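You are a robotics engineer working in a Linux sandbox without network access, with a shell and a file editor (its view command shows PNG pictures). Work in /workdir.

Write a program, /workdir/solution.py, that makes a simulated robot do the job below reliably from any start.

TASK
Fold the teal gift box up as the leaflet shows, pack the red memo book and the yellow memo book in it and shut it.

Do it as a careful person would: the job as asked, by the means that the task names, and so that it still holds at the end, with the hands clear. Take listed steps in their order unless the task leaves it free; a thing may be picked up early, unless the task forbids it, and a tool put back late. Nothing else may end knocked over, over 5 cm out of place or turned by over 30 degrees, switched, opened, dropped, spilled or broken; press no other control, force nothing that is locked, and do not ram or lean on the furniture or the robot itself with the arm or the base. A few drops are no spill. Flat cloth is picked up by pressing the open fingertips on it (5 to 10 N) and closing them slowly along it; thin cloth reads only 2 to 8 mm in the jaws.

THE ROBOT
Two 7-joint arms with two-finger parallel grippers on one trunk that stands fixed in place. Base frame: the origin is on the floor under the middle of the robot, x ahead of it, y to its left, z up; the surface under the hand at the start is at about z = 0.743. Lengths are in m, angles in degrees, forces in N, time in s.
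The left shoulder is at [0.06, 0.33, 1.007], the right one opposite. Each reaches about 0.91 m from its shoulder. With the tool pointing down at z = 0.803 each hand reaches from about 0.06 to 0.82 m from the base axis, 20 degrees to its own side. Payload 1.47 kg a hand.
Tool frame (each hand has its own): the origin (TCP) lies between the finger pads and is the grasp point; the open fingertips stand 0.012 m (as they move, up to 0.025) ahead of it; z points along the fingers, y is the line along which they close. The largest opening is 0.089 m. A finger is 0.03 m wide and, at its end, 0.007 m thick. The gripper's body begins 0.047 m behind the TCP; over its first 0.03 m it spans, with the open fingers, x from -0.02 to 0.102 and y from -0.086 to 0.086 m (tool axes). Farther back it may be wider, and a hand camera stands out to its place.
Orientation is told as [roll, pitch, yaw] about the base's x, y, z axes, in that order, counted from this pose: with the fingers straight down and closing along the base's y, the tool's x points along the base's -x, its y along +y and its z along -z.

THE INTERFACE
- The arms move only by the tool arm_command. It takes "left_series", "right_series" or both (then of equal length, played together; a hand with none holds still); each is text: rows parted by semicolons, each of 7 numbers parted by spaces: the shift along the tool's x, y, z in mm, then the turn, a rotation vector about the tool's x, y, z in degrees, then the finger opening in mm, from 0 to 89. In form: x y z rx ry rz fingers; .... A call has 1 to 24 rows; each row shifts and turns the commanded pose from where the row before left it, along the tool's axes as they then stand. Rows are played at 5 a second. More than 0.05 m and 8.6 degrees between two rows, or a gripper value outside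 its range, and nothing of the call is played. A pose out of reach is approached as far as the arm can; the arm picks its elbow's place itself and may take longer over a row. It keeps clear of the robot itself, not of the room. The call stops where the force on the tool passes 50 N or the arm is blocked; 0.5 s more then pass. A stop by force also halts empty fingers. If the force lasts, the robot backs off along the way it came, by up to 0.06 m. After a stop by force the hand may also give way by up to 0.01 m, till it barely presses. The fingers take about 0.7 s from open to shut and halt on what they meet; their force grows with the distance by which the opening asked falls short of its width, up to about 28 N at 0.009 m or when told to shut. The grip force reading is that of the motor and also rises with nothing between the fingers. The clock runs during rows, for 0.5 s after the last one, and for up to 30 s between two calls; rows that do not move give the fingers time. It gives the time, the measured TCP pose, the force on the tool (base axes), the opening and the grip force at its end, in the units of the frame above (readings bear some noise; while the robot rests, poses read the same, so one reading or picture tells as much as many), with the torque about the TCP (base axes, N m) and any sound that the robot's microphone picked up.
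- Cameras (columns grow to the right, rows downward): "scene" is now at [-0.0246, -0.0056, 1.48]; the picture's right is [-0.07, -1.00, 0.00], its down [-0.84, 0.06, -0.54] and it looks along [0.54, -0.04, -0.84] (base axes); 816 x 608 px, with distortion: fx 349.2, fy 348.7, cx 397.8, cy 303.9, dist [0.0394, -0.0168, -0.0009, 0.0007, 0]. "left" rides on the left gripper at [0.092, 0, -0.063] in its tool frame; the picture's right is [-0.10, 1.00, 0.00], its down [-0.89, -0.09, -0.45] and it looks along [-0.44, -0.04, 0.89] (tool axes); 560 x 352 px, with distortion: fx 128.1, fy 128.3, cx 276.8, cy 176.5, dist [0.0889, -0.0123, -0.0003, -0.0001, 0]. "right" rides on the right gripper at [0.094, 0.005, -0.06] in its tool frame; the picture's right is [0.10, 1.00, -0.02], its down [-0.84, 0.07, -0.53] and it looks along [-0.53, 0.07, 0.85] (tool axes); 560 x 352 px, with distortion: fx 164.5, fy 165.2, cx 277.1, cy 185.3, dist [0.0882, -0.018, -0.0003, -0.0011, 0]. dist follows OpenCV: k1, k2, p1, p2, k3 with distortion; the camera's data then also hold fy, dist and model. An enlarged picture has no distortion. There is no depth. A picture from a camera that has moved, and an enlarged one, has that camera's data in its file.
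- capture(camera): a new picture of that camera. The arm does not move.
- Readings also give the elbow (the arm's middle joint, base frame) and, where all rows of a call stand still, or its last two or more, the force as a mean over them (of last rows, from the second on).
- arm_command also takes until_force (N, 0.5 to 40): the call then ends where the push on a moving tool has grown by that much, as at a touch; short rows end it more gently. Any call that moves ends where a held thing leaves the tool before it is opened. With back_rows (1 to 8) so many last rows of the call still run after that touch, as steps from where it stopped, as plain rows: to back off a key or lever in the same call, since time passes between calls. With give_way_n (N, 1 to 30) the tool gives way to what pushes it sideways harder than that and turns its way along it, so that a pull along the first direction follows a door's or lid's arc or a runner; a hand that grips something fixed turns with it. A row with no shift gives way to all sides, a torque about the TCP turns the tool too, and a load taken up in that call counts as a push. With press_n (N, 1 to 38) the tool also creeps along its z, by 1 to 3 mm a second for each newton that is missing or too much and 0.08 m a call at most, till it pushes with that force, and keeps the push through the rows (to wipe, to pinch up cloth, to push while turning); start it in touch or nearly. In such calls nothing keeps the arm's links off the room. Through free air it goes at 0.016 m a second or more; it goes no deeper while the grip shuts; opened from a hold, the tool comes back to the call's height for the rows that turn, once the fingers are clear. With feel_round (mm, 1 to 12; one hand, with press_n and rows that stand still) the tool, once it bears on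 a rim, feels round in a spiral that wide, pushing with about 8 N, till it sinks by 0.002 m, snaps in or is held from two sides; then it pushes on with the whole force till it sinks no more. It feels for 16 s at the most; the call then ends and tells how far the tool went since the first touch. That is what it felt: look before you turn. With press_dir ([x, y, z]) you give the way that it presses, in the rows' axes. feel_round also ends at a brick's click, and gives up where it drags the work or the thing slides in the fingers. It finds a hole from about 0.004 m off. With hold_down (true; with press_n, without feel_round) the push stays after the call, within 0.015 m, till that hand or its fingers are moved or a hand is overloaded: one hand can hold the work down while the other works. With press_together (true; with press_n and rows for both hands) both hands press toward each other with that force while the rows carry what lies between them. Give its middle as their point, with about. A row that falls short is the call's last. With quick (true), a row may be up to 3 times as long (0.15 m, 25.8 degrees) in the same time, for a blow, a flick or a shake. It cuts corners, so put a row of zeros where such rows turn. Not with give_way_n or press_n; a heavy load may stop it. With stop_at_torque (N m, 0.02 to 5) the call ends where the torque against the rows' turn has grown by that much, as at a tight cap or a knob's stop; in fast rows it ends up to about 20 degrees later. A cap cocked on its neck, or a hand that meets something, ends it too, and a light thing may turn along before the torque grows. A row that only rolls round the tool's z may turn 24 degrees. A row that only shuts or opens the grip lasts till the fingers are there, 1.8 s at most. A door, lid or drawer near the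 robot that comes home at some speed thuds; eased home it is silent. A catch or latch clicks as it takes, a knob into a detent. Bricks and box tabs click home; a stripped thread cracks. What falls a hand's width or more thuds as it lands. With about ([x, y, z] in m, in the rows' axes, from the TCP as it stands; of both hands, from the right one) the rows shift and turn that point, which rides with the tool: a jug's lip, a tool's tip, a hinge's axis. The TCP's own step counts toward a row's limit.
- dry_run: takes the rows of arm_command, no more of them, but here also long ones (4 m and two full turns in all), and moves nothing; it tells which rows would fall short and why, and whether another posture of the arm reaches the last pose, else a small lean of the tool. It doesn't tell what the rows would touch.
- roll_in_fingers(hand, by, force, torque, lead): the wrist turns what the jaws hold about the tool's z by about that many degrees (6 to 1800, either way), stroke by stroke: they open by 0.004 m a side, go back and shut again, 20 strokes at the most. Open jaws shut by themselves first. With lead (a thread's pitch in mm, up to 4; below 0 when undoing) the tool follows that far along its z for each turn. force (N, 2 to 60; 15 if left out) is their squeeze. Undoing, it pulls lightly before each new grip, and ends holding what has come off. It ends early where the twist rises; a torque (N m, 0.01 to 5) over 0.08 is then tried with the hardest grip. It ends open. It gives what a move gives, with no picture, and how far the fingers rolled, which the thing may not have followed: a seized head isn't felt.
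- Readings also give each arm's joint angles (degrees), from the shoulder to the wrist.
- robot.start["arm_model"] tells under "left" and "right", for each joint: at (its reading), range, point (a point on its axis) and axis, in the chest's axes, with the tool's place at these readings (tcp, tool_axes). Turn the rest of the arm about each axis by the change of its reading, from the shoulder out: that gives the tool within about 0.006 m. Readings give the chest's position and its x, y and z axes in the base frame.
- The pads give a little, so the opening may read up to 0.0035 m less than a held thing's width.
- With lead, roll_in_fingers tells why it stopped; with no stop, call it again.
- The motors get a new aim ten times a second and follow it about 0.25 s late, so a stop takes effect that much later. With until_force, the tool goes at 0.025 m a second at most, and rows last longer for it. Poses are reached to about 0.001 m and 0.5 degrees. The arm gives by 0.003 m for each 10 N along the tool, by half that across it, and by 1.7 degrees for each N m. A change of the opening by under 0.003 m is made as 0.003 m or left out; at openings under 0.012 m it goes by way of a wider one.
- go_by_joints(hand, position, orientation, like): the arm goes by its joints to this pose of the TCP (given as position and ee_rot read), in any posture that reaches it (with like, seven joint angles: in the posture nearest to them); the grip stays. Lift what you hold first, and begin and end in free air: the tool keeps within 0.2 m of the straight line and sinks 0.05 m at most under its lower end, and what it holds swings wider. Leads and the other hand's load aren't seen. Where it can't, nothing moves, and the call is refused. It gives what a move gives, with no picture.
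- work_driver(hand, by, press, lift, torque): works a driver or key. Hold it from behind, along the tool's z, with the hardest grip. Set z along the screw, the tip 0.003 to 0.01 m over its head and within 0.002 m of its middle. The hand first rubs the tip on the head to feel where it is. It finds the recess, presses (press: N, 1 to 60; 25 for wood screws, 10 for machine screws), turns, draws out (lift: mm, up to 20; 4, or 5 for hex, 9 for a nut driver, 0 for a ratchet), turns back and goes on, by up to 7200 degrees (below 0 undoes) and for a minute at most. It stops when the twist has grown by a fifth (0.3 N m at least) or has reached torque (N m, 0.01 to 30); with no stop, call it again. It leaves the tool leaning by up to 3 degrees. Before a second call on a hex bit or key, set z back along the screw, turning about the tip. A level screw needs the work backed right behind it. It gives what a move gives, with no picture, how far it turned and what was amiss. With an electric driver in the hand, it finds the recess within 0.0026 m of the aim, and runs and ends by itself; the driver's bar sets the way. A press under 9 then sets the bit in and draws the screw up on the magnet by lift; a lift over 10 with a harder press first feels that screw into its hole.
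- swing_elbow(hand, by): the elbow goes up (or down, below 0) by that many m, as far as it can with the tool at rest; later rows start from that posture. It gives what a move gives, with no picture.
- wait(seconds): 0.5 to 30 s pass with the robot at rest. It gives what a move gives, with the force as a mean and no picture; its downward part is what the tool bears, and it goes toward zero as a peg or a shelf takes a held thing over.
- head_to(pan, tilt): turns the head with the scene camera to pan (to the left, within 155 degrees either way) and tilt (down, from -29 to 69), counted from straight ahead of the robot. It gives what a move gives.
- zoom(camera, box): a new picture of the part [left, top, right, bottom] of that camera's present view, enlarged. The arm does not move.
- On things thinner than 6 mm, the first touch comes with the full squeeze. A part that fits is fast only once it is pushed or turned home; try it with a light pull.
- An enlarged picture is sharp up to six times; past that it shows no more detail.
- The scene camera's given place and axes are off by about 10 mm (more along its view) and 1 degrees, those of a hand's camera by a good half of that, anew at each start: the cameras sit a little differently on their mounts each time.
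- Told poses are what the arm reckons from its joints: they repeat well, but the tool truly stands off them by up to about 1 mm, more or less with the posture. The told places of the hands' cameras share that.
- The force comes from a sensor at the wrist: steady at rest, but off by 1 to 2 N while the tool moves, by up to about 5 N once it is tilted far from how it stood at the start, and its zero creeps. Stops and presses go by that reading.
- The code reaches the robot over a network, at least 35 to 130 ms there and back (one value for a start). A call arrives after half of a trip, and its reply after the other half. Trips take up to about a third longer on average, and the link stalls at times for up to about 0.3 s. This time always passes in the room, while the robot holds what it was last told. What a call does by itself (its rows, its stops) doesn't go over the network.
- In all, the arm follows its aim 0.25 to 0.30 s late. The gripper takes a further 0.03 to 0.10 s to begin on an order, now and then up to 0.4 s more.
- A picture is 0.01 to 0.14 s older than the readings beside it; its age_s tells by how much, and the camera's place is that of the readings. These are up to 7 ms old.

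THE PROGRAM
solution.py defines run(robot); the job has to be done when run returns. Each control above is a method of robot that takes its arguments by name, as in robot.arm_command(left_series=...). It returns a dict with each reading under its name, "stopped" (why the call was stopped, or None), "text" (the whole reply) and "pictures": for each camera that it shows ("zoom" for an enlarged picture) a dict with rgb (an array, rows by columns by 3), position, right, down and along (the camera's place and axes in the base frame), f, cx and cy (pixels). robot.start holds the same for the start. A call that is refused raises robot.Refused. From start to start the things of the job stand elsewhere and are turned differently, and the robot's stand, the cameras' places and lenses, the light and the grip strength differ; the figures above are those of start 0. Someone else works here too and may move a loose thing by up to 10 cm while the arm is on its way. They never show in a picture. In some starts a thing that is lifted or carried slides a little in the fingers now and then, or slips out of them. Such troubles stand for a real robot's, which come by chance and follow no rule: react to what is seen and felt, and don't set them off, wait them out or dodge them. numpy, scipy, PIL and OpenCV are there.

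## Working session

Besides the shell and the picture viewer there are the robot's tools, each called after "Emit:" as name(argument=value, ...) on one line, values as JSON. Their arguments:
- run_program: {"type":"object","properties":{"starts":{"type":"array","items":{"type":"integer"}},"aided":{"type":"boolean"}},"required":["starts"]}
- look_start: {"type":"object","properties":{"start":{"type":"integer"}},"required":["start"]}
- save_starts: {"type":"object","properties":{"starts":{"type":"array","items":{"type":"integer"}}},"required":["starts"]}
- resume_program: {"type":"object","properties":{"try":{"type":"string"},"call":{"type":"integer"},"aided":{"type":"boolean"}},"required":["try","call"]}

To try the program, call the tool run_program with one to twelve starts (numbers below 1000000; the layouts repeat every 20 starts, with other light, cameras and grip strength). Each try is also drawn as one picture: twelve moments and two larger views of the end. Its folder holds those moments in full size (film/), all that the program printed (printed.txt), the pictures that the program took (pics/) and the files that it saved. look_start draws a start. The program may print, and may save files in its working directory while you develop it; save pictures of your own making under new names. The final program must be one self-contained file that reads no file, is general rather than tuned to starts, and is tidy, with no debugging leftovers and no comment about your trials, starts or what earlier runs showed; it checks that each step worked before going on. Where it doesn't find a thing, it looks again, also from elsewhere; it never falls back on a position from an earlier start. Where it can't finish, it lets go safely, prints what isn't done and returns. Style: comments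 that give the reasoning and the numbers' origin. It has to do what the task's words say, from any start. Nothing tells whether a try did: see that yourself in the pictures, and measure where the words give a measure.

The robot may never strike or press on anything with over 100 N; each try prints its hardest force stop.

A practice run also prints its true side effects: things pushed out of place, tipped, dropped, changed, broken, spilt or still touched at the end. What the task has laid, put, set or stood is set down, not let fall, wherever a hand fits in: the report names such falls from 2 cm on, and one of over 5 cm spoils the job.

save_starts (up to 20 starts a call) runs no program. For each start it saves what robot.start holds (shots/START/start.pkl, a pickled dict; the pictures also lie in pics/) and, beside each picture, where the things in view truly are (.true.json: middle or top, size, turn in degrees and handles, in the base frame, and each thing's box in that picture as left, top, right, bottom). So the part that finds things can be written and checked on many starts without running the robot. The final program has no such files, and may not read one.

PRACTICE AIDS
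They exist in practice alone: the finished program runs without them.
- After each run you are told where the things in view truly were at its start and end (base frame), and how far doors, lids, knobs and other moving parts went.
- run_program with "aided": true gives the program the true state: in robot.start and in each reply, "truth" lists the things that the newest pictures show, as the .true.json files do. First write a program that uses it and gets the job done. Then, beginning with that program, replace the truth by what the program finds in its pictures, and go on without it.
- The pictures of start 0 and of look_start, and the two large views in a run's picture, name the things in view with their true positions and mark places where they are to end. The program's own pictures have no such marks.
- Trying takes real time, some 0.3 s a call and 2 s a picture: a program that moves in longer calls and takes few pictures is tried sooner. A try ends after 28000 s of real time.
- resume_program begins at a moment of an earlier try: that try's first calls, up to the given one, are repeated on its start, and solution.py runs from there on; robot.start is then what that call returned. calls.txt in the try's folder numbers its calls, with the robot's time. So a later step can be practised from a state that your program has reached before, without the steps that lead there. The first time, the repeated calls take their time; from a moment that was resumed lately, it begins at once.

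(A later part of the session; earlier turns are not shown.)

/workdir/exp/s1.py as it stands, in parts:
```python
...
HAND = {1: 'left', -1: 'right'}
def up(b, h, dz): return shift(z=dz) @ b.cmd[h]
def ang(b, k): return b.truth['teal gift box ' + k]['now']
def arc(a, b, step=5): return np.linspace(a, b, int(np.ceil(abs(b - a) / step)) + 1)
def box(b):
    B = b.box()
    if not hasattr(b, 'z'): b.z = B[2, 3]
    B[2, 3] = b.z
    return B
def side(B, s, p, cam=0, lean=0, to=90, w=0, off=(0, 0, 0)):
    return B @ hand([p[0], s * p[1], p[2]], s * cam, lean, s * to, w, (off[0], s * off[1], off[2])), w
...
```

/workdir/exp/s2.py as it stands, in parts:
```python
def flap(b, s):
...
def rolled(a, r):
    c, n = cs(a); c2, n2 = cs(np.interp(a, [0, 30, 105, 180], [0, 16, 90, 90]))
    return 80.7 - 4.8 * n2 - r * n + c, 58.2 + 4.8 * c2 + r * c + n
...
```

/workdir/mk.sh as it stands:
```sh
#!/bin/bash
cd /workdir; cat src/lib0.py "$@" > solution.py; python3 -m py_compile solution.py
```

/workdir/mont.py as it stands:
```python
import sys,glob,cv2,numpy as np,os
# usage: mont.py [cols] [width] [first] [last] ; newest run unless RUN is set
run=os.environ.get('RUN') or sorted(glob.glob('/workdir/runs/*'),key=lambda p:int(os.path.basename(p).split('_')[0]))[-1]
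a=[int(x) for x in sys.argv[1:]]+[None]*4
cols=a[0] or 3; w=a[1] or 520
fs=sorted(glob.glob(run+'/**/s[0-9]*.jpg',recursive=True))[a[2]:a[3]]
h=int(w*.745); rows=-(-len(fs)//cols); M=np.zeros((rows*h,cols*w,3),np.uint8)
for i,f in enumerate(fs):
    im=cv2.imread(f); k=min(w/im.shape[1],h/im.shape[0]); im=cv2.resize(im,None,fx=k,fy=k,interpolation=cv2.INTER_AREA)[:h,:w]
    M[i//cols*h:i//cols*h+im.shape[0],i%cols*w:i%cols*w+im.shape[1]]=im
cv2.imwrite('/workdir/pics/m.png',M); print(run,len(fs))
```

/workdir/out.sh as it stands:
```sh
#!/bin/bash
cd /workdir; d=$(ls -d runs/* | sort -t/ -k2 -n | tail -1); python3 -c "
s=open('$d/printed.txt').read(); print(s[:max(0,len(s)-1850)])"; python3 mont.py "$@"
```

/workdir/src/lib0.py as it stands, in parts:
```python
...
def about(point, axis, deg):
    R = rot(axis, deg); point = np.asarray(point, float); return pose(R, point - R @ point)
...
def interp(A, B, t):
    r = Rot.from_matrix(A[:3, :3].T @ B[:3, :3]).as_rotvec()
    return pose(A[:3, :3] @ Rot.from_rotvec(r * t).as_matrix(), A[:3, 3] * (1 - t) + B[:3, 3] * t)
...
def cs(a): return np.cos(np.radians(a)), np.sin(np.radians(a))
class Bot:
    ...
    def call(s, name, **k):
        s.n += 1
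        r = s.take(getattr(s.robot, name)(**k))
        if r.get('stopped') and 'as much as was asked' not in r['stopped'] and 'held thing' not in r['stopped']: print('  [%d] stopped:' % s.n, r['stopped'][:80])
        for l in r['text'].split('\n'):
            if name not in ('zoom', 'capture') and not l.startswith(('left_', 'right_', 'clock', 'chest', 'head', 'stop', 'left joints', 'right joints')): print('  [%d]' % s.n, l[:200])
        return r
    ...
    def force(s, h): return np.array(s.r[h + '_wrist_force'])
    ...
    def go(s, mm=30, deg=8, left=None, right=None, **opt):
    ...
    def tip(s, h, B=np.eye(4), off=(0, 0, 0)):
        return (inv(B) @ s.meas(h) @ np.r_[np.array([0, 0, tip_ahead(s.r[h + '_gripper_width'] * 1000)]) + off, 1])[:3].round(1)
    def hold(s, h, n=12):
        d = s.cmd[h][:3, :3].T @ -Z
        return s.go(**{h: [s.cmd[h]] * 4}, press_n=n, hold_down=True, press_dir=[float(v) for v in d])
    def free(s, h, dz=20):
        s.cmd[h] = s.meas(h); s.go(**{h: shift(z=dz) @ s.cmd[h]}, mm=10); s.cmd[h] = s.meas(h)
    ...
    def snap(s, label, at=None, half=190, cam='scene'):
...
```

```bash
cd /workdir && ls runs | tail -5; ls runs/048_start12; cat runs/048_start12/printed.txt | tail -30; python3 - <<'E'
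import json,glob
f=sorted(glob.glob('shots/12/pics/*scene*.true.json'))[0]
for t in json.load(open(f)) if isinstance(json.load(open(f)),list) else json.load(open(f)).values(): print(t)
E
```

```text
044_start12
045_start12
046_start12
047_start12
048_start12
calls.txt
film
film.png
pics
printed.txt
solution.py
98 let go [89.9, 89.9, 24.5] [90.1, None] [ 0.9 -0.2  2.9] 0.0 22.8
99 dwell [89.8, 91.0, 24.2] [90.1, None] [ 1.  -0.3  2.8] 0.0 22.3
100 open [77.4, 78.5, 21.0] [90.1, None] [0.2 0.1 0.6] 0.0413 0.0
101 135 [90.5, 99.3, 31.8] [90.0, 85.2] [ 1.3 -0.5  6.4] 0.0326 1.1
  [102] right off by 12.7 mm 0.6 deg [ 0.2  7.2 13.3]
102 165 [89.7, 102.2, 38.0] [90.0, 85.6] [ 0.2  7.2 13.3] 0.0253 20.9
  [103] right off by 19.5 mm 0.9 deg [ 0.4 10.5 22.4]
103 9 [89.3, 102.5, 38.0] [90.0, 85.8] [ 0.4 10.5 22.4] 0.0253 20.8
  [104] right off by 19.4 mm 0.8 deg [ 0.2  9.8 23. ]
104 4 [89.0, 102.0, 38.9] [90.0, 86.0] [ 0.2  9.8 23. ] 0.0253 20.7
107 down [89.2, 93.4, 72.8] [89.9, 84.5] [0.7 3.7 3.5] 0.0038 0.0
108 open [89.2, 92.7, 73.7] [89.9, 84.5] [-0.1  2.8 -0.7] 0.0301 0.1
0.0
[{'name': 'teal gift box', 'centre': [0.437, 0.099, 0.736], 'size': [0.161, 0.107, 0.002], 'yaw': -86.0, 'tilt': 0, 'foot_top_z': [0.735, 0.737], 'box': [300, 283, 378, 335]}, {'name': 'red memo book', 'centre': [0.435, -0.299, 0.753], 'size': [0.055, 0.089, 0.016], 'yaw': -137.0, 'tilt': 0, 'foot_top_z': [0.745, 0.761], 'box': [502, 275, 548, 317]}, {'name': 'teal gift box inside', 'top': [0.441, 0.099, 0.737], 'size': [0.122, 0.081], 'yaw': -86.0}, {'name': 'yellow memo book', 'centre': [0.467, -0.211, 0.753], 'size': [0.055, 0.089, 0.016], 'yaw': -166.0, 'tilt': 0, 'foot_top_z': [0.745, 0.761], 'box': [456, 269, 506, 302]}, {'name': 'stock board', 'centre': [0.452, -0.254, 0.74], 'size': [0.117, 0.23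, 0.01], 'yaw': -19.0, 'tilt': 0, 'foot_top_z': [0.735, 0.745], 'box': [443, 259, 559, 329]}, {'name': 'teal gift box left outer wall', 'centre': [0.428, 0.208, 0.736], 'moves': 'turns', 'axis': [1.0, 0.07, 0.0], 'pivot': [0.431, 0.179, 0.736], 'now': -0.0, 'shut_open': [90.0, 0.0], 'box': [271, 291, 300, 339]}, {'name': 'teal gift box left wall top', 'centre': [0.426, 0.239, 0.736], 'moves': 'turns', 'axis': [1.0, 0.07, 0.0], 'pivot': [0.426, 0.236, 0.736], 'now': 0.0, 'shut_open': [90.0, 0.0], 'box': [269, 295, 273, 337]}, {'name': 'teal gift box left back ear', 'centre': [0.509, 0.206, 0.736], 'handles': [[0.504, 0.224, 0.736]], 'moves': 'turns', 'axis': [1.0, 0.07, 0.0], 'pivot': [0.513, 0.183, 0.736], 'now': 0.0, 'shut_open': [90.0, 0.0], 'box': [277, 271, 300, 293]}, {'name': 'teal gift box left front ear', 'centre': [0.349, 0.194, 0.736], 'handles': [[0.351, 0.213, 0.736]], 'moves': 'turns', 'axis': [1.0, 0.07, 0.0], 'pivot': [0.349, 0.171, 0.736], 'now': -0.0, 'shut_open': [90.0, 0.0], 'box': [276, 336, 301, 360]}, {'name': 'teal gift box back wall', 'centre': [0.518, 0.105, 0.736], 'moves': 'turns', 'axis': [0.07, -1.0, 0.0], 'pivot': [0.49, 0.103, 0.736], 'now': -0.0, 'shut_open': [90.0, 0.0], 'box': [300, 262, 372, 291]}, {'name': 'teal gift box front wall', 'centre': [0.355, 0.093, 0.736], 'moves': 'turns', 'axis': [-0.07, 1.0, 0.0], 'pivot': [0.383, 0.095, 0.736], 'now': 0.0, 'shut_open': [90.0, 0.0], 'box': [300, 325, 380, 360]}, {'name': 'teal gift box left inner wall', 'centre': [0.424, 0.269, 0.736], 'handles': [[0.422, 0.289, 0.736]], 'moves': 'turns', 'axis': [1.0, 0.07, 0.0], 'pivot': [0.426, 0.241, 0.736], 'now': 0.0, 'shut_open': [90.0, 0.0], 'box': [240, 295, 270, 340]}, {'name': 'teal gift box left lid wing', 'centre': [0.594, 0.204, 0.736], 'handles':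 [[0.603, 0.225, 0.736]], 'moves': 'turns', 'axis': [1.0, 0.07, 0.0], 'pivot': [0.593, 0.183, 0.736], 'now': 0.0, 'shut_open': [90.0, 0.0], 'box': [281, 236, 303, 270]}, {'name': 'teal gift box right outer wall', 'centre': [0.445, -0.01, 0.736], 'moves': 'turns', 'axis': [-1.0, -0.07, 0.0], 'pivot': [0.443, 0.018, 0.736], 'now': -0.0, 'shut_open': [90.0, 0.0], 'box': [373, 280, 406, 325]}, {'name': 'teal gift box lid', 'centre': [0.599, 0.111, 0.736], 'moves': 'turns', 'axis': [0.07, -1.0, 0.0], 'pivot': [0.547, 0.107, 0.736], 'now': -0.0, 'shut_open': [90.0, 0.0], 'box': [302, 229, 367, 270]}, {'name': 'teal gift box right back ear', 'centre': [0.524, 0.003, 0.736], 'handles': [[0.522, -0.015, 0.736]], 'moves': 'turns', 'axis': [-1.0, -0.07, 0.0], 'pivot': [0.525, 0.027, 0.736], 'now': 0.0, 'shut_open': [90.0, 0.0], 'box': [370, 263, 394, 282]}]
```

```bash
cd /workdir && tail -14 runs/048_start12/calls.txt | cut -c1-150; cat > exp/r.py <<'E'
N0 = 108
def main(b):
    b.call('capture', camera='scene'); s = -1
    B = box(b); h = HAND[s]
    def rep(l): print(b.n, l, [ang(b, h + ' ' + k) for k in ('outer wall', 'wall top', 'inner wall')], [b.truth.get('teal gift box %s wall' % k, {}).get('now') for k in ('front', 'back')], b.force(h), b.r[h + '_gripper_width'], b.r[h + '_finger_force'])
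    def G(v, z, w): return side(B, s, [-15, v, z], -180, 8, 180, w, (15, -w / 2, 0))
    b.snap('now'); print(b.tip(h, B), b.tip('left', B))
    b.go(right=up(b, h, 60)); b.snap('up'); B = box(b)
    b.go(right=[G(35, 75, 55), G(35, 25, 55)]); rep('down')
    b.go(right=[G(82.5 - w, 15, w) for w in (48, 40, 30, 20, 12)], mm=8); rep('12')
    b.go(right=[G(78, 12, 1)] * 4); rep('shut'); b.snap('shut')
    b.go(**{h: [G(78.3 - 15, 22, 30)] * 3}); rep('open'); b.snap('open')
E
./mk.sh exp/s1.py exp/s2.py exp/r.py
```

```text
95 251.9 s arm_command
96 262.4 s wait
97 262.5 s capture
98 268.5 s arm_command
99 277.1 s wait
100 279.1 s arm_command
101 282.1 s arm_command
102 283.9 s arm_command
103 285.1 s arm_command
104 286.5 s arm_command
105 288.1 s arm_command
106 288.9 s arm_command
107 289.8 s arm_command
108 291.0 s arm_command
```

Emit:
resume_program(try="048_start12", call=108, aided=true)

```text
start 12: the program ran to its end; ended at 299 s after 11 calls; force stops 0; side effects: gift box left front ear is still touched; gift box left back ear is still touched; gift box right inner is still touched; gift box left side is still touched; picture: runs/049_start12/film.png
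truly, at the start (base frame, m): teal gift box middle [0.437, 0.099, 0.736], turned -86.0 degrees; red memo book middle [0.435, -0.299, 0.753], turned -137.0 degrees; teal gift box inside top [0.441, 0.099, 0.737], turned -86.0 degrees; yellow memo book middle [0.467, -0.211, 0.753], turned -166.0 degrees; stock board middle [0.452, -0.254, 0.74], turned -19.0 degrees; teal gift box left outer wall middle [0.428, 0.208, 0.736], turned to -0.0 degrees (shut 90.0, open 0.0); teal gift box left wall top middle [0.426, 0.239, 0.736], turned to 0.0 degrees (shut 90.0, open 0.0); teal gift box left back ear middle [0.509, 0.206, 0.736], turned to 0.0 degrees (shut 90.0, open 0.0); teal gift box left front ear middle [0.349, 0.194, 0.736], turned to -0.0 degrees (shut 90.0, open 0.0); teal gift box back wall middle [0.518, 0.105, 0.736], turned to -0.0 degrees (shut 90.0, open 0.0); teal gift box front wall middle [0.355, 0.093, 0.736], turned to 0.0 degrees (shut 90.0, open 0.0); teal gift box left inner wall middle [0.424, 0.269, 0.736], turned to 0.0 degrees (shut 90.0, open 0.0); teal gift box left lid wing middle [0.594, 0.204, 0.736], turned to 0.0 degrees (shut 90.0, open 0.0); teal gift box right outer wall middle [0.445, -0.01, 0.736], turned to -0.0 degrees (shut 90.0, open 0.0); teal gift box lid middle [0.599, 0.111, 0.736], turned to -0.0 degrees (shut 90.0, open 0.0); teal gift box right back ear middle [0.524, 0.003, 0.736], turned to 0.0 degrees (shut 90.0, open 0.0)
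truly, at the end (base frame, m): teal gift box middle [0.453, 0.067, 0.736], turned -87.0 degrees; red memo book middle [0.435, -0.299, 0.753], turned -137.0 degrees; teal gift box inside top [0.457, 0.068, 0.737], turned -87.0 degrees; yellow memo book middle [0.467, -0.211, 0.753], turned -166.0 degrees; teal gift box right inner wall middle [0.457, -0.027, 0.788], turned to 50.1 degrees (shut 90.0, open 0.0); teal gift box left outer wall middle [0.448, 0.177, 0.736], turned to -0.0 degrees (shut 90.0, open 0.0); teal gift box left front ear middle [0.41, 0.16, 0.764], turned to 46.7 degrees (shut 90.0, open 0.0); teal gift box right front ear middle [0.424, -0.015, 0.765], turned to 84.4 degrees (shut 90.0, open 0.0); teal gift box right outer wall middle [0.457, -0.034, 0.756], turned to 42.6 degrees (shut 90.0, open 0.0); teal gift box left wall top middle [0.446, 0.208, 0.736], turned to 0.2 degrees (shut 90.0, open 0.0); teal gift box right back ear middle [0.49, -0.01, 0.766], turned to 88.1 degrees (shut 90.0, open 0.0); teal gift box right wall top middle [0.458, -0.054, 0.777], turned to 68.1 degrees (shut 90.0, open 0.0); teal gift box left back ear middle [0.486, 0.161, 0.765], turned to 55.0 degrees (shut 90.0, open 0.0); teal gift box left inner wall middle [0.445, 0.238, 0.736], turned to 0.3 degrees (shut 90.0, open 0.0); teal gift box front wall middle [0.397, 0.065, 0.764], turned to 85.3 degrees (shut 90.0, open 0.0); teal gift box back wall middle [0.509, 0.07, 0.765], turned to 83.3 degrees (shut 90.0, open 0.0)
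truly, parts that move: teal gift box left outer wall turns from 90 (shut) to 0 (open) degrees: -0 at the start, -0 to 1.6 on the way, -0 at the end; teal gift box left wall top turns from 90 (shut) to 0 (open) degrees: 0 at the start, -0.2 to 0.2 on the way, 0.2 at the end; teal gift box left back ear turns from 90 (shut) to 0 (open) degrees: 0 at the start, 0 to 90.4 on the way, 55 at the end; teal gift box left front ear turns from 90 (shut) to 0 (open) degrees: -0 at the start, -0 to 90.3 on the way, 46.7 at the end; teal gift box back wall turns from 90 (shut) to 0 (open) degrees: -0 at the start, -0 to 91.5 on the way, 83.3 at the end; teal gift box front wall turns from 90 (shut) to 0 (open) degrees: 0 at the start, 0 to 91.5 on the way, 85.3 at the end; teal gift box left inner wall turns from 90 (shut) to 0 (open) degrees: 0 at the start, 0 to 0.4 on the way, 0.3 at the end; teal gift box left lid wing turns from 90 (shut) to 0 (open) degrees: 0 at the start, 0 to 0.1 on the way, 0.1 at the end
[111] now | F=90 B=84 LO=2 RO=89 RT=93 RI=74 LFE=45 RFE=89 LBE=56 RBE=89 | 454 67 738 -87.0 2 L -1 -2 4 R -0 3 -1
[ -0.2 -42.5  20.6] [  0.2 111.4   5.1]
[113] up | F=86 RO=52 RT=60 RI=38 LFE=46 RFE=84 LBE=55 RBE=80 LID=-22 | 453 67 736 -87.0 0 L -1 -1 4 R 0 0 -0
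114 down [68.3, 75.9, 35.0] [87.3, 85.2] [ 2.2 -2.7  6.5] 0.0592 2.8
115 12 [41.0, 66.0, 51.5] [85.5, 83.5] [1.2 0.4 6.4] 0.0301 13.4
116 shut [40.8, 66.0, 51.7] [85.5, 83.7] [-0.6  1.2 11.2] 0.0301 12.4
[117] shut | F=86 B=84 RO=41 RT=66 RI=52 LFE=46 LBE=55 RBE=79 | 453 67 736 -87.0 0 L -1 -1 5 R -1 1 11
118 open [42.6, 68.1, 50.1] [85.3, 83.3] [0.4 0.1 4.3] 0.0346 4.6
[119] open | F=85 B=83 RO=43 RT=68 RI=50 LFE=47 LBE=55 RBE=88 | 453 67 736 -87.0 0 L -1 -1 5 R 0 0 4
```

```bash
cd /workdir && ./out.sh 2 600
```

```text
/workdir/runs/049_start12 4
```

View /workdir/pics/m.png

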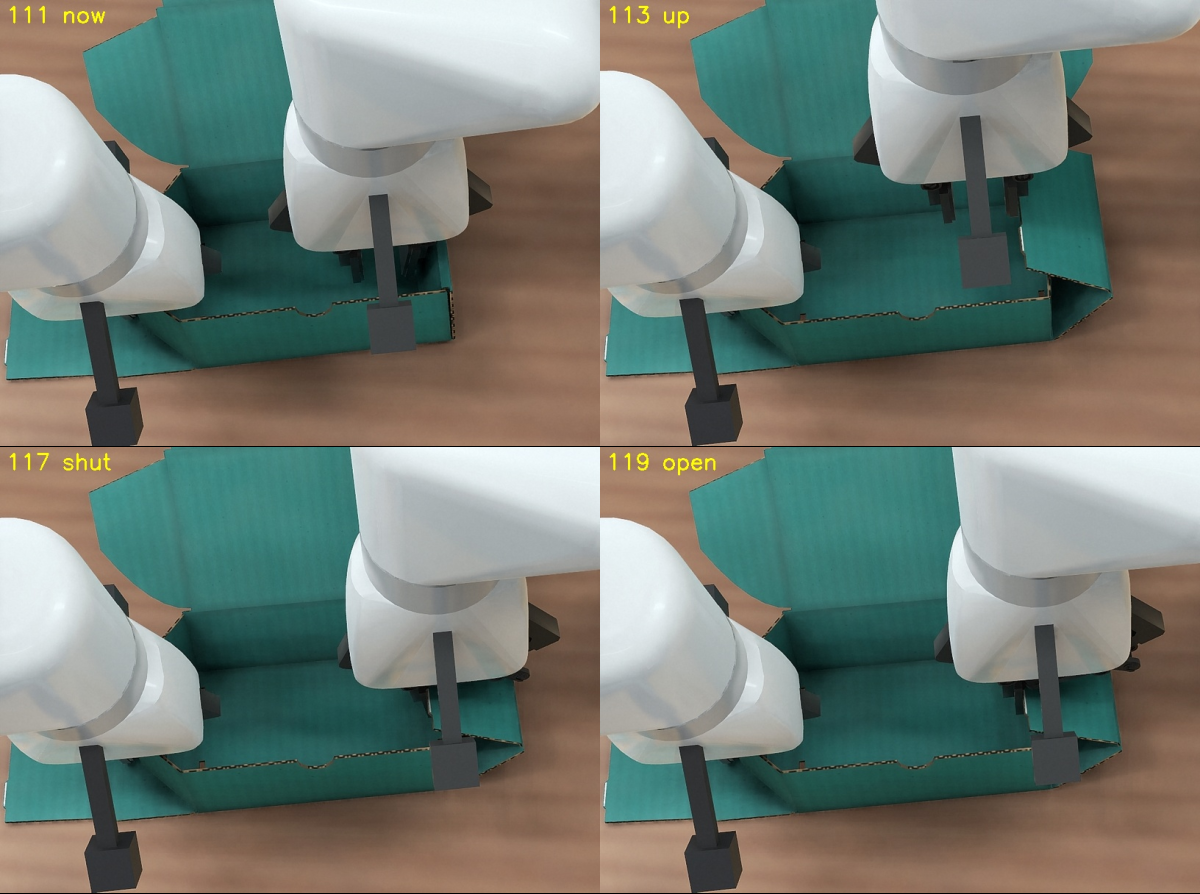

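```bash
cd /workdir && cat > exp/r.py <<'E'
N0 = 108
def main(b):
    b.call('capture', camera='scene'); s = -1
    B = box(b); h = HAND[s]
    def rep(l): print(b.n, l, [ang(b, h + ' ' + k) for k in ('outer wall', 'wall top', 'inner wall')], [b.truth.get('teal gift box %s wall' % k, {}).get('now') for k in ('front', 'back')], b.force(h), b.r[h + '_gripper_width'], b.r[h + '_finger_force'], b.tip(h, box(b)))
    def G(v, z, w): return side(B, s, [-15, v, z], -180, 8, 180, w, (15, w / 2, 0))
    b.go(left=[(b.cmd['left'], 0)] * 3); b.hold('left', 30); rep('held')
    b.go(right=[G(58, 18, w) for w in (30, 24, 18, 12, 6, 0, 0)]); rep('closed')
    for v in (62, 66, 69, 72, 75, 78):
        b.go(right=G(v, 10, 0), mm=3); rep(v)
    b.snap('pushed')
    b.go(right=G(50, 10, 0), mm=3); rep('back'); b.snap('back')
E
./mk.sh exp/s1.py exp/s2.py exp/r.py
```

```text
(no output)
```

Emit:
resume_program(try="048_start12", call=108, aided=true)

```text
start 12: the program ran to its end; ended at 305 s after 14 calls; force stops 0; side effects: gift box left front ear is still touched; gift box left side is still touched; picture: runs/050_start12/film.png
truly, at the start (base frame, m): teal gift box middle [0.437, 0.099, 0.736], turned -86.0 degrees; red memo book middle [0.435, -0.299, 0.753], turned -137.0 degrees; teal gift box inside top [0.441, 0.099, 0.737], turned -86.0 degrees; yellow memo book middle [0.467, -0.211, 0.753], turned -166.0 degrees; stock board middle [0.452, -0.254, 0.74], turned -19.0 degrees; teal gift box left outer wall middle [0.428, 0.208, 0.736], turned to -0.0 degrees (shut 90.0, open 0.0); teal gift box left wall top middle [0.426, 0.239, 0.736], turned to 0.0 degrees (shut 90.0, open 0.0); teal gift box left back ear middle [0.509, 0.206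, 0.736], turned to 0.0 degrees (shut 90.0, open 0.0); teal gift box left front ear middle [0.349, 0.194, 0.736], turned to -0.0 degrees (shut 90.0, open 0.0); teal gift box back wall middle [0.518, 0.105, 0.736], turned to -0.0 degrees (shut 90.0, open 0.0); teal gift box front wall middle [0.355, 0.093, 0.736], turned to 0.0 degrees (shut 90.0, open 0.0); teal gift box left inner wall middle [0.424, 0.269, 0.736], turned to 0.0 degrees (shut 90.0, open 0.0); teal gift box left lid wing middle [0.594, 0.204, 0.736], turned to 0.0 degrees (shut 90.0, open 0.0); teal gift box right outer wall middle [0.445, -0.01, 0.736], turned to -0.0 degrees (shut 90.0, open 0.0); teal gift box lid middle [0.599, 0.111, 0.736], turned to -0.0 degrees (shut 90.0, open 0.0); teal gift box right back ear middle [0.524, 0.003, 0.736], turned to 0.0 degrees (shut 90.0, open 0.0)
truly, at the end (base frame, m): teal gift box middle [0.453, 0.058, 0.736], turned -88.0 degrees; red memo book middle [0.435, -0.299, 0.753], turned -137.0 degrees; teal gift box inside top [0.457, 0.058, 0.737], turned -88.0 degrees; yellow memo book middle [0.467, -0.211, 0.753], turned -166.0 degrees; teal gift box left outer wall middle [0.449, 0.168, 0.736], turned to -0.0 degrees (shut 90.0, open 0.0); teal gift box right inner wall middle [0.455, -0.017, 0.767], turned to 103.2 degrees (shut 90.0, open 0.0); teal gift box left wall top middle [0.448, 0.198, 0.736], turned to 0.6 degrees (shut 90.0, open 0.0); teal gift box right outer wall middle [0.456, -0.023, 0.765], turned to 89.5 degrees (shut 90.0, open 0.0); teal gift box left front ear middle [0.409, 0.154, 0.764], turned to 37.2 degrees (shut 90.0, open 0.0); teal gift box right wall top middle [0.456, -0.021, 0.794], turned to 73.7 degrees (shut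 90.0, open 0.0); teal gift box right front ear middle [0.424, -0.021, 0.764], turned to 89.4 degrees (shut 90.0, open 0.0); teal gift box left back ear middle [0.486, 0.148, 0.765], turned to 62.8 degrees (shut 90.0, open 0.0); teal gift box left inner wall middle [0.447, 0.229, 0.736], turned to 0.3 degrees (shut 90.0, open 0.0); teal gift box front wall middle [0.398, 0.056, 0.764], turned to 87.2 degrees (shut 90.0, open 0.0); teal gift box back wall middle [0.51, 0.06, 0.764], turned to 82.8 degrees (shut 90.0, open 0.0); teal gift box lid middle [0.539, 0.061, 0.838], turned to -21.8 degrees (shut 90.0, open 0.0)
truly, parts that move: teal gift box left outer wall turns from 90 (shut) to 0 (open) degrees: -0 at the start, -0.1 to 3.5 on the way, -0 at the end; teal gift box left wall top turns from 90 (shut) to 0 (open) degrees: 0 at the start, 0 to 0.6 on the way, 0.6 at the end; teal gift box left back ear turns from 90 (shut) to 0 (open) degrees: 0 at the start, 0 to 62.8 on the way, 62.8 at the end; teal gift box left front ear turns from 90 (shut) to 0 (open) degrees: -0 at the start, -0 to 44.6 on the way, 37.2 at the end; teal gift box back wall turns from 90 (shut) to 0 (open) degrees: -0 at the start, -0 to 84.5 on the way, 82.8 at the end; teal gift box front wall turns from 90 (shut) to 0 (open) degrees: 0 at the start, 0 to 89.9 on the way, 87.2 at the end; teal gift box left inner wall turns from 90 (shut) to 0 (open) degrees: 0 at the start, 0 to 0.3 on the way, 0.3 at the end; teal gift box left lid wing turns from 90 (shut) to 0 (open) degrees: 0 at the start, 0 to 0 on the way, 0 at the end
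111 held [89.2, 92.6, 73.9] [89.5, 84.4] [-0.5  3.   1.9] 0.0301 0.1 [  0.1 -41.3  22.9]
112 closed [89.1, 86.7, 82.2] [88.6, 83.6] [ 0.7  8.4 -0.7] 0.0 21.0 [  1.3 -54.6  22.5]
113 62 [89.2, 81.1, 90.5] [89.6, 83.1] [-0.9  8.2 -0.1] 0.0 21.4 [  0.1 -56.8  14.5]
114 66 [89.3, 77.3, 96.7] [87.3, 82.8] [-0.7 10.  -2. ] 0.0 20.5 [  1.5 -58.3  14.1]
115 69 [89.3, 76.8, 97.6] [87.2, 82.8] [-0.6 11.8 -1.3] 0.0 20.5 [  1.2 -59.4  14.3]
116 72 [89.4, 75.9, 99.3] [87.2, 82.8] [-0.2 13.8 -1.4] 0.0 20.5 [  0.8 -59.2  15.2]
117 75 [89.4, 75.1, 101.0] [87.2, 82.8] [ 0.4 15.4 -0.4] 0.0 20.6 [  0.6 -60.3  15.9]
118 78 [89.5, 74.6, 102.3] [87.2, 82.8] [-0.1 18.1  0.1] 0.0 20.8 [  0.4 -60.4  16.4]
[120] pushed | F=87 B=83 RO=90 RT=74 RI=102 LFE=37 RFE=89 LBE=63 | 453 58 736 -88.0 0 L -1 -6 28 R -0 18 0
121 back [89.5, 73.7, 103.2] [87.2, 82.8] [-0.1 -0.1  0.4] 0.0 20.6 [  2.2 -42.4  12.9]
[122] back | F=87 B=83 RO=90 RT=74 RI=103 LFE=37 RFE=89 LBE=63 LID=-22 | 453 58 736 -88.0 0 L -1 -5 29 R -0 -0 0
```

```bash
cd /workdir && ./out.sh 2 600
```

```text
/workdir/runs/050_start12 2
```

```bash
cd /workdir && cat > exp/r.py <<'E'
N0 = 108
def main(b):
    b.call('capture', camera='scene'); s = -1
    B = box(b); h = HAND[s]
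    def rep(l):
        print(b.n, l, [ang(b, h + ' ' + k) for k in ('outer wall', 'wall top', 'inner wall')], b.force(h), b.tip(h, box(b)), [x for x in b.r['text'].split('\n') if 'lick' in x or 'ound' in x or 'eard' in x])
    def G(v, z, w, lean=0): return side(B, s, [-15, v, z], -180, np.hypot(8, lean), 180 + np.degrees(np.arctan2(lean, 8)), w, (15, w / 2, 0))
    b.go(left=[(b.cmd['left'], 0)] * 3); b.hold('left', 30); rep('held'); print(b.r.keys()); print(b.r['text'][-500:])
    b.go(right=[G(58, 18, w) for w in (30, 24, 18, 12, 6, 0, 0)]); rep('closed')
    b.go(right=G(50, 14, 0), mm=3); rep('back')
    b.go(right=G(42, 14, 0), mm=3); rep('back')
    b.go(right=G(50, 10, 0, 15), mm=3); rep('lean')
    for v in (62, 66, 69, 72, 75):
        b.go(right=G(v, 8, 0, 15), mm=3); rep(v)
    b.go(right=G(50, 10, 0, 15), mm=3); rep('back'); 
    b.go(right=G(30, 120, 0, 0)); b.snap('up', B @ [0, -75, 25, 1], 80); b.call('wait', seconds=20); rep('wait')
E
./mk.sh exp/s1.py exp/s2.py exp/r.py
```

```text
(no output)
```

Emit:
resume_program(try="048_start12", call=108, aided=true)

```text
start 12: the program ran to its end; ended at 331 s after 17 calls; force stops 0; side effects: gift box left front ear is still touched; gift box left side is still touched; picture: runs/051_start12/film.png
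truly, at the start (base frame, m): teal gift box middle [0.437, 0.099, 0.736], turned -86.0 degrees; red memo book middle [0.435, -0.299, 0.753], turned -137.0 degrees; teal gift box inside top [0.441, 0.099, 0.737], turned -86.0 degrees; yellow memo book middle [0.467, -0.211, 0.753], turned -166.0 degrees; stock board middle [0.452, -0.254, 0.74], turned -19.0 degrees; teal gift box left outer wall middle [0.428, 0.208, 0.736], turned to -0.0 degrees (shut 90.0, open 0.0); teal gift box left wall top middle [0.426, 0.239, 0.736], turned to 0.0 degrees (shut 90.0, open 0.0); teal gift box left back ear middle [0.509, 0.206, 0.736], turned to 0.0 degrees (shut 90.0, open 0.0); teal gift box left front ear middle [0.349, 0.194, 0.736], turned to -0.0 degrees (shut 90.0, open 0.0); teal gift box back wall middle [0.518, 0.105, 0.736], turned to -0.0 degrees (shut 90.0, open 0.0); teal gift box front wall middle [0.355, 0.093, 0.736], turned to 0.0 degrees (shut 90.0, open 0.0); teal gift box left inner wall middle [0.424, 0.269, 0.736], turned to 0.0 degrees (shut 90.0, open 0.0); teal gift box left lid wing middle [0.594, 0.204, 0.736], turned to 0.0 degrees (shut 90.0, open 0.0); teal gift box right outer wall middle [0.445, -0.01, 0.736], turned to -0.0 degrees (shut 90.0, open 0.0); teal gift box lid middle [0.599, 0.111, 0.736], turned to -0.0 degrees (shut 90.0, open 0.0); teal gift box right back ear middle [0.524, 0.003, 0.736], turned to 0.0 degrees (shut 90.0, open 0.0)
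truly, at the end (base frame, m): teal gift box middle [0.453, 0.061, 0.742], turned -88.0 degrees; red memo book middle [0.435, -0.299, 0.753], turned -137.0 degrees; teal gift box inside top [0.457, 0.061, 0.743], turned -88.0 degrees; yellow memo book middle [0.467, -0.211, 0.753], turned -166.0 degrees; teal gift box left outer wall middle [0.449, 0.17, 0.736], turned to 4.3 degrees (shut 90.0, open 0.0); teal gift box left wall top middle [0.448, 0.201, 0.736], turned to 0.5 degrees (shut 90.0, open 0.0); teal gift box left front ear middle [0.409, 0.157, 0.763], turned to 41.8 degrees (shut 90.0, open 0.0); teal gift box left back ear middle [0.485, 0.153, 0.765], turned to 62.8 degrees (shut 90.0, open 0.0); teal gift box left inner wall middle [0.447, 0.231, 0.736], turned to 0.3 degrees (shut 90.0, open 0.0); teal gift box right wall top middle [0.455, -0.013, 0.805], turned to 82.2 degrees (shut 90.0, open 0.0); teal gift box lid middle [0.538, 0.072, 0.845], turned to -21.8 degrees (shut 90.0, open 0.0); teal gift box right lid wing middle [0.542, -0.021, 0.853], turned to -1.3 degrees (shut 90.0, open 0.0); teal gift box right inner wall middle [0.455, -0.012, 0.778], turned to 97.0 degrees (shut 90.0, open 0.0); teal gift box left lid wing middle [0.535, 0.165, 0.839], turned to 0.1 degrees (shut 90.0, open 0.0); teal gift box right outer wall middle [0.455, -0.018, 0.777], turned to 89.5 degrees (shut 90.0, open 0.0); teal gift box right front ear middle [0.423, -0.016, 0.777], turned to 89.4 degrees (shut 90.0, open 0.0)
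truly, parts that move: teal gift box left outer wall turns from 90 (shut) to 0 (open) degrees: -0 at the start, -0 to 5.2 on the way, 4.3 at the end; teal gift box left wall top turns from 90 (shut) to 0 (open) degrees: 0 at the start, 0 to 0.5 on the way, 0.5 at the end; teal gift box left back ear turns from 90 (shut) to 0 (open) degrees: 0 at the start, 0 to 62.8 on the way, 62.8 at the end; teal gift box left front ear turns from 90 (shut) to 0 (open) degrees: -0 at the start, -0 to 44.6 on the way, 41.8 at the end; teal gift box back wall turns from 90 (shut) to 0 (open) degrees: -0 at the start, -0 to 84.5 on the way, 82.9 at the end; teal gift box front wall turns from 90 (shut) to 0 (open) degrees: 0 at the start, 0 to 89.9 on the way, 87 at the end; teal gift box left inner wall turns from 90 (shut) to 0 (open) degrees: 0 at the start, 0 to 0.3 on the way, 0.3 at the end; teal gift box left lid wing turns from 90 (shut) to 0 (open) degrees: 0 at the start, 0 to 0.1 on the way, 0.1 at the end
111 held [89.2, 92.6, 73.9] [-0.6  2.6  2. ] [  0.1 -41.3  22.8] []
dict_keys(['stopped', 'text', 'clock', 'left_position', 'left_ee_rot', 'left_wrist_force', 'left_mean force', 'left_still pressing with', 'left_moment', 'left_gripper_width', 'left_finger_force', 'left_joint angles', 'left_elbow', 'right_position', 'right_ee_rot', 'right_wrist_force', 'right_mean force', 'right_moment', 'right_gripper_width', 'right_finger_force', 'right_joint angles', 'right_elbow', "left joints allow a turn about the tool's z of", 'chest position', 'chest axes', 'head pan, tilt', 'truth', 'pictures'])
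_rot: [0.1, -8.1, 3.1]
right_wrist_force: [-0.6, 2.6, 2.0]
right_mean force: [-0.57, 2.6, 2.07]
right_moment: [0.0, 0.03, -0.02]
right_gripper_width: 0.0301
right_finger_force: 0.1
right_joint angles: [164.3, -49.2, -113.7, 115.7, -66.2, 54.7, -97.0]
right_elbow: [0.2997, -0.347, 1.1819]
left joints allow a turn about the tool's z of: [90.0, -260.0]
chest position: [-0.0004, -0.0002, 1.007]
chest axes: [[1.0, 0.0, 0.0005], [0.0, 1.0, 0.0001], [-0.0005, -0.0001, 1.0]]
head pan, tilt: [-3.9, 57.7]
112 closed [89.1, 88.3, 80.0] [ 0.4  8.2 -0.3] [  1.5 -54.   22.4] []
113 back [89.1, 87.2, 81.2] [0.  0.1 0.8] [  1.5 -50.4  17.6] []
114 back [88.8, 84.9, 72.1] [0.1 0.4 0.5] [  1.3 -41.8  17.4] []
115 lean [89.0, 89.5, 73.4] [0.4 1.  1. ] [  1.  -50.2  13.5] []
116 62 [89.2, 79.0, 93.2] [0.6 7.3 0.2] [  0.8 -57.1  12.1] []
117 66 [89.6, 73.7, 104.6] [-0.2  7.1 -0.6] [  0.1 -62.4  11.7] []
118 69 [89.6, 74.4, 104.2] [-0.8  9.8 -1.1] [  0.8 -62.3  11.6] []
119 72 [89.6, 74.3, 104.3] [-1.1 11.9 -1.9] [  0.7 -62.8  11.5] []
120 75 [89.7, 75.2, 105.1] [-0.8 11.2 -2.3] [  0.5 -64.3  11.3] []
121 back [89.5, 79.7, 99.4] [-0.2 -0.2  0.1] [  2.6 -45.5  12.4] []
[124] up | LO=4 RO=90 RT=80 RI=99 LFE=41 RFE=89 LBE=63 LID=-22 | 453 61 741 -88.0 4 L -3 0 30 R 0 0 0
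125 wait [89.5, 82.2, 97.1] [ 0.1 -0.1  0.3] [  1.8 -24.9 122. ] []
```

```bash
cd /workdir && ./out.sh 1 800
```

```text
111 held [89.2, 92.6, 73.9] [-0.6  2.6  2. ] [  0.1 -41.3  22.8] []
dict_keys([
/workdir/runs/051_start12 1
```

View /workdir/pics/m.png

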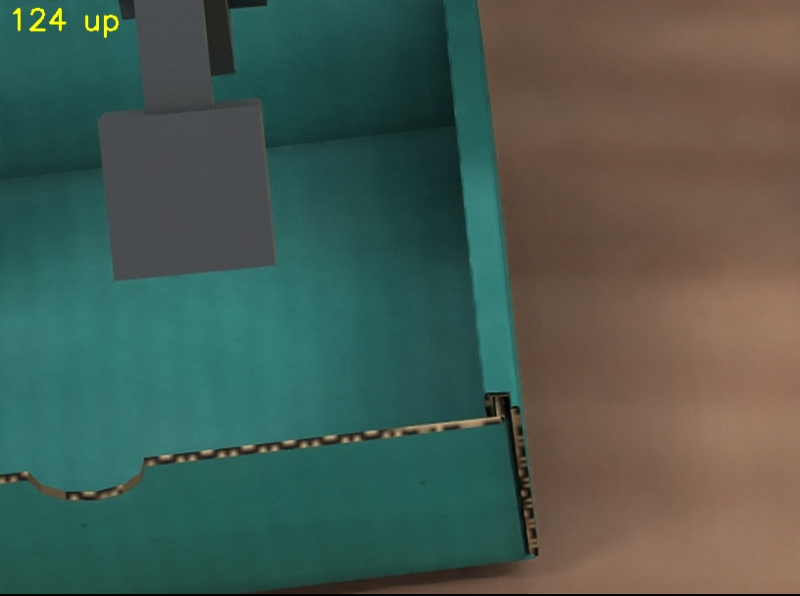

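```bash
cd /workdir
cat > exp/s3.py <<'E'
def front(B, F): return B @ about([-53.6, 0, 0], Y, F - 90)
def grip_pose(B, s, F, k, w): return side(front(B, F), s, [-53.6, 35 + k * cs(35)[1], 33 + k * cs(35)[0]], -90, 35, w=w)
def grip(b, s, F=80):
    B = b.B = box(b); h = HAND[s]
    b.go(**{h: [grip_pose(B, s, F, 120, 36), grip_pose(B, s, F, 50, 36), grip_pose(B, s, F, 0, 36)]})
    b.go(**{h: [grip_pose(B, s, F, 0, w) for w in (28, 20, 13, 0, 0, 0)]}); print('grip', b.r[h + '_gripper_width'], b.force(h))
def ungrip(b, s, F=88):
    h = HAND[s]; B = b.B
    b.go(**{h: [grip_pose(B, s, F, 0, w) for w in (14, 20, 20)] + [grip_pose(B, s, F, 50, 20), grip_pose(B, s, F, 120, 20)]})
def roll(b, s, u=0):
    B = box(b); h = HAND[s]
    def rep(l): print(b.n, l, [ang(b, h + ' ' + k) for k in ('outer wall', 'wall top', 'inner wall')], [ang(b, k + ' wall') for k in ('front', 'back')], b.force(h), b.tip(h, box(b)))
    I = lambda v, z, lean=15: side(B, s, [u, v, z], -90, lean, off=(15, 0, 0))
    O = lambda v, z, lean=0: side(B, s, [u, v, z], -90, lean, off=(-15, 0, 0))
    Q = lambda a, r: I(80.7 + r * cs(a)[0] + cs(a)[1], r * cs(a)[1], np.interp(a, [45, 90], [45, 15]))
    b.go(**{h: [I(200, 110, 45), Q(25, 100), Q(45, 85)] + [Q(a, np.interp(a, [45, 90], [85, 72])) for a in arc(50, 90, 8)]}); rep('up')
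    b.go(**{h: [I(*rolled(a, 10), np.interp(a, [0, 48], [15, 0])) for a in arc(0, 48, 8)]}, mm=3); rep('48')
    b.go(**{h: [I(*rolled(a, np.interp(a, [50, 90], [10, 15])), 0) for a in arc(48, 90, 8)] + [I(55, 57, 0)]}, mm=3); rep('top'); b.call('wait', seconds=5); b.snap('dwell')
    b.go(**{h: [O(62, 57), O(55, 52), O(50, 45)]}, mm=4); rep('in')
    b.go(**{h: [O(50, 30)]}, mm=4); rep('30')
    b.go(**{h: [O(52, 18), O(62, 12)]}, mm=4); rep('62')
    for v in (70, 74, 77, 80): b.go(**{h: O(v, 10, -4)}, mm=3); rep(v)
    b.go(**{h: [O(55, 15), O(55, 100)]}); rep('out'); b.snap('out')
E
cat > exp/r.py <<'E'
N0 = 63
def main(b):
    b.call('capture', camera='scene')
    flap(b, -1); b.go(right=up(b, 'right', 50)); b.snap('flap')
    grip(b, -1); b.snap('grip'); b.free('left', 60)
    flap(b, 1); b.snap('flap')
    b.go(right=[grip_pose(b.B, -1, F, -2, 0) for F in (84, 88)])
    roll(b, 1)
E
./mk.sh exp/s1.py exp/s2.py exp/s3.py exp/r.py
```

```text
(no output)
```

Emit:
resume_program(try="039_start12", call=63, aided=true)

```text
start 12: the program ran to its end; ended at 268 s after 40 calls; force stops 0; side effects: gift box front is still touched; picture: runs/052_start12/film.png
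truly, at the start (base frame, m): teal gift box middle [0.437, 0.099, 0.736], turned -86.0 degrees; red memo book middle [0.435, -0.299, 0.753], turned -137.0 degrees; teal gift box inside top [0.441, 0.099, 0.737], turned -86.0 degrees; yellow memo book middle [0.467, -0.211, 0.753], turned -166.0 degrees; stock board middle [0.452, -0.254, 0.74], turned -19.0 degrees; teal gift box left outer wall middle [0.428, 0.208, 0.736], turned to -0.0 degrees (shut 90.0, open 0.0); teal gift box left wall top middle [0.426, 0.239, 0.736], turned to 0.0 degrees (shut 90.0, open 0.0); teal gift box left back ear middle [0.509, 0.206, 0.736], turned to 0.0 degrees (shut 90.0, open 0.0); teal gift box left front ear middle [0.349, 0.194, 0.736], turned to -0.0 degrees (shut 90.0, open 0.0); teal gift box back wall middle [0.518, 0.105, 0.736], turned to -0.0 degrees (shut 90.0, open 0.0); teal gift box front wall middle [0.355, 0.093, 0.736], turned to 0.0 degrees (shut 90.0, open 0.0); teal gift box left inner wall middle [0.424, 0.269, 0.736], turned to 0.0 degrees (shut 90.0, open 0.0); teal gift box left lid wing middle [0.594, 0.204, 0.736], turned to 0.0 degrees (shut 90.0, open 0.0); teal gift box right outer wall middle [0.445, -0.01, 0.736], turned to -0.0 degrees (shut 90.0, open 0.0); teal gift box lid middle [0.599, 0.111, 0.736], turned to -0.0 degrees (shut 90.0, open 0.0); teal gift box right back ear middle [0.524, 0.003, 0.736], turned to 0.0 degrees (shut 90.0, open 0.0)
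truly, at the end (base frame, m): teal gift box middle [0.448, 0.105, 0.736], turned -87.0 degrees; red memo book middle [0.435, -0.299, 0.753], turned -137.0 degrees; teal gift box inside top [0.452, 0.105, 0.737], turned -87.0 degrees; yellow memo book middle [0.467, -0.211, 0.753], turned -166.0 degrees; teal gift box right front ear middle [0.421, 0.023, 0.764], turned to 85.2 degrees (shut 90.0, open 0.0); teal gift box front wall middle [0.393, 0.102, 0.764], turned to 87.9 degrees (shut 90.0, open 0.0); teal gift box left inner wall middle [0.443, 0.196, 0.797], turned to 69.4 degrees (shut 90.0, open 0.0); teal gift box right outer wall middle [0.453, 0.005, 0.757], turned to 47.8 degrees (shut 90.0, open 0.0); teal gift box lid middle [0.524, 0.109, 0.843], turned to 0.1 degrees (shut 90.0, open 0.0); teal gift box left lid wing middle [0.519, 0.202, 0.845], turned to 0.1 degrees (shut 90.0, open 0.0); teal gift box right back ear middle [0.488, 0.024, 0.767], turned to 80.2 degrees (shut 90.0, open 0.0); teal gift box left wall top middle [0.442, 0.221, 0.783], turned to 34.4 degrees (shut 90.0, open 0.0); teal gift box left front ear middle [0.413, 0.183, 0.764], turned to 85.7 degrees (shut 90.0, open 0.0); teal gift box left back ear middle [0.48, 0.19, 0.767], turned to 78.5 degrees (shut 90.0, open 0.0); teal gift box left outer wall middle [0.443, 0.203, 0.759], turned to 51.6 degrees (shut 90.0, open 0.0); teal gift box tuck flap middle [0.54, 0.11, 0.919], turned to 0.2 degrees (shut 90.0, open 0.0)
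truly, parts that move: teal gift box left outer wall turns from 90 (shut) to 0 (open) degrees: -0 at the start, -0.1 to 94.1 on the way, 51.6 at the end; teal gift box left wall top turns from 90 (shut) to 0 (open) degrees: 0 at the start, -0.5 to 62.3 on the way, 34.4 at the end; teal gift box left back ear turns from 90 (shut) to 0 (open) degrees: 0 at the start, 0 to 104.2 on the way, 78.5 at the end; teal gift box left front ear turns from 90 (shut) to 0 (open) degrees: -0 at the start, -0 to 112.7 on the way, 85.7 at the end; teal gift box back wall turns from 90 (shut) to 0 (open) degrees: -0 at the start, -0 to 77.7 on the way, 77.7 at the end; teal gift box front wall turns from 90 (shut) to 0 (open) degrees: 0 at the start, 0 to 87.9 on the way, 87.9 at the end; teal gift box left inner wall turns from 90 (shut) to 0 (open) degrees: 0 at the start, 0 to 122.3 on the way, 69.4 at the end; teal gift box left lid wing turns from 90 (shut) to 0 (open) degrees: 0 at the start, 0 to 0.1 on the way, 0.1 at the end
[71] up | F=80 LO=11 RO=92 LFE=82 RFE=97 LBE=78 RBE=95 | 447 105 753 -87.0 12 L -6 1 36 R 1 -2 0
[75] flap | RO=49 LFE=82 RFE=84 LBE=78 RBE=80 | 447 103 736 -87.0 0 L -6 1 36 R 0 -0 0
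grip 0.0019 [0.2 1.3 2.5]
[78] grip | F=80 B=75 RO=49 LFE=82 RFE=84 LBE=78 RBE=80 | 447 103 736 -87.0 0 L -6 0 36 R 0 1 2
  [79] left off by 13.7 mm 0.9 deg [0.1 1.2 0.8]
[86] up | F=80 LO=94 RO=49 LT=11 LI=9 LFE=113 RFE=84 LBE=104 RBE=80 | 448 103 736 -87.0 0 L 0 2 1 R 0 -1 0
[88] flap | F=80 B=74 LO=51 RO=49 LFE=82 RFE=84 LBE=78 RBE=80 | 448 104 736 -87.0 0 L 0 0 0 R 0 -0 0
90 up [89.2, 1.4, 1.4] [87.8, 74.2] [0.  0.5 0.8] [-0.4 96.7 68.1]
91 48 [90.6, 23.8, 10.3] [87.8, 74.2] [0.5 3.3 1.6] [-1.2 88.1 70.3]
92 top [90.9, 61.8, 27.9] [87.7, 74.2] [-2.   4.6 10.2] [-0.2 72.3 60.8]
[94] dwell | F=88 LO=91 RO=48 LT=62 LI=27 LFE=107 RFE=85 LBE=100 RBE=80 | 449 104 736 -87.0 0 L -2 4 10 R -0 -2 4
95 in [88.8, 47.3, 75.4] [87.8, 75.1] [ 0.4 -0.3  1.2] [-1.7 35.2 45.7]
96 30 [89.0, 43.2, 97.4] [87.8, 75.3] [ 0.2 -1.2  2.8] [-1.6 35.3 30.4]
97 62 [89.7, 41.5, 116.7] [87.7, 75.8] [-0.8 -6.   6.7] [-0.1 43.  15.7]
98 70 [89.8, 46.5, 119.7] [87.8, 76.3] [-2.1 -4.2  6.2] [-0.9 48.6 11.2]
99 74 [89.8, 49.5, 120.4] [87.7, 76.7] [-1.2 -6.4  2.9] [-0.  52.   9.5]
100 77 [90.0, 51.4, 121.2] [87.7, 77.2] [-0.5 -7.1  1.2] [-0.1 54.8  9. ]
101 80 [90.3, 53.6, 122.3] [87.7, 77.7] [-1.1 -6.8  0.4] [ 0.5 57.   8.6]
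102 out [90.3, 34.4, 69.4] [87.9, 77.7] [-0.3 -0.5  0. ] [-1.4 39.7 99.5]
[103] out | F=88 RO=48 LT=34 LI=69 LFE=86 RFE=85 LBE=78 RBE=80 | 448 105 736 -87.0 0 L -0 -0 0 R -0 -0 4
```

```bash
cd /workdir && ./out.sh 3 500
```

```text
/workdir/runs/052_start12 5
```

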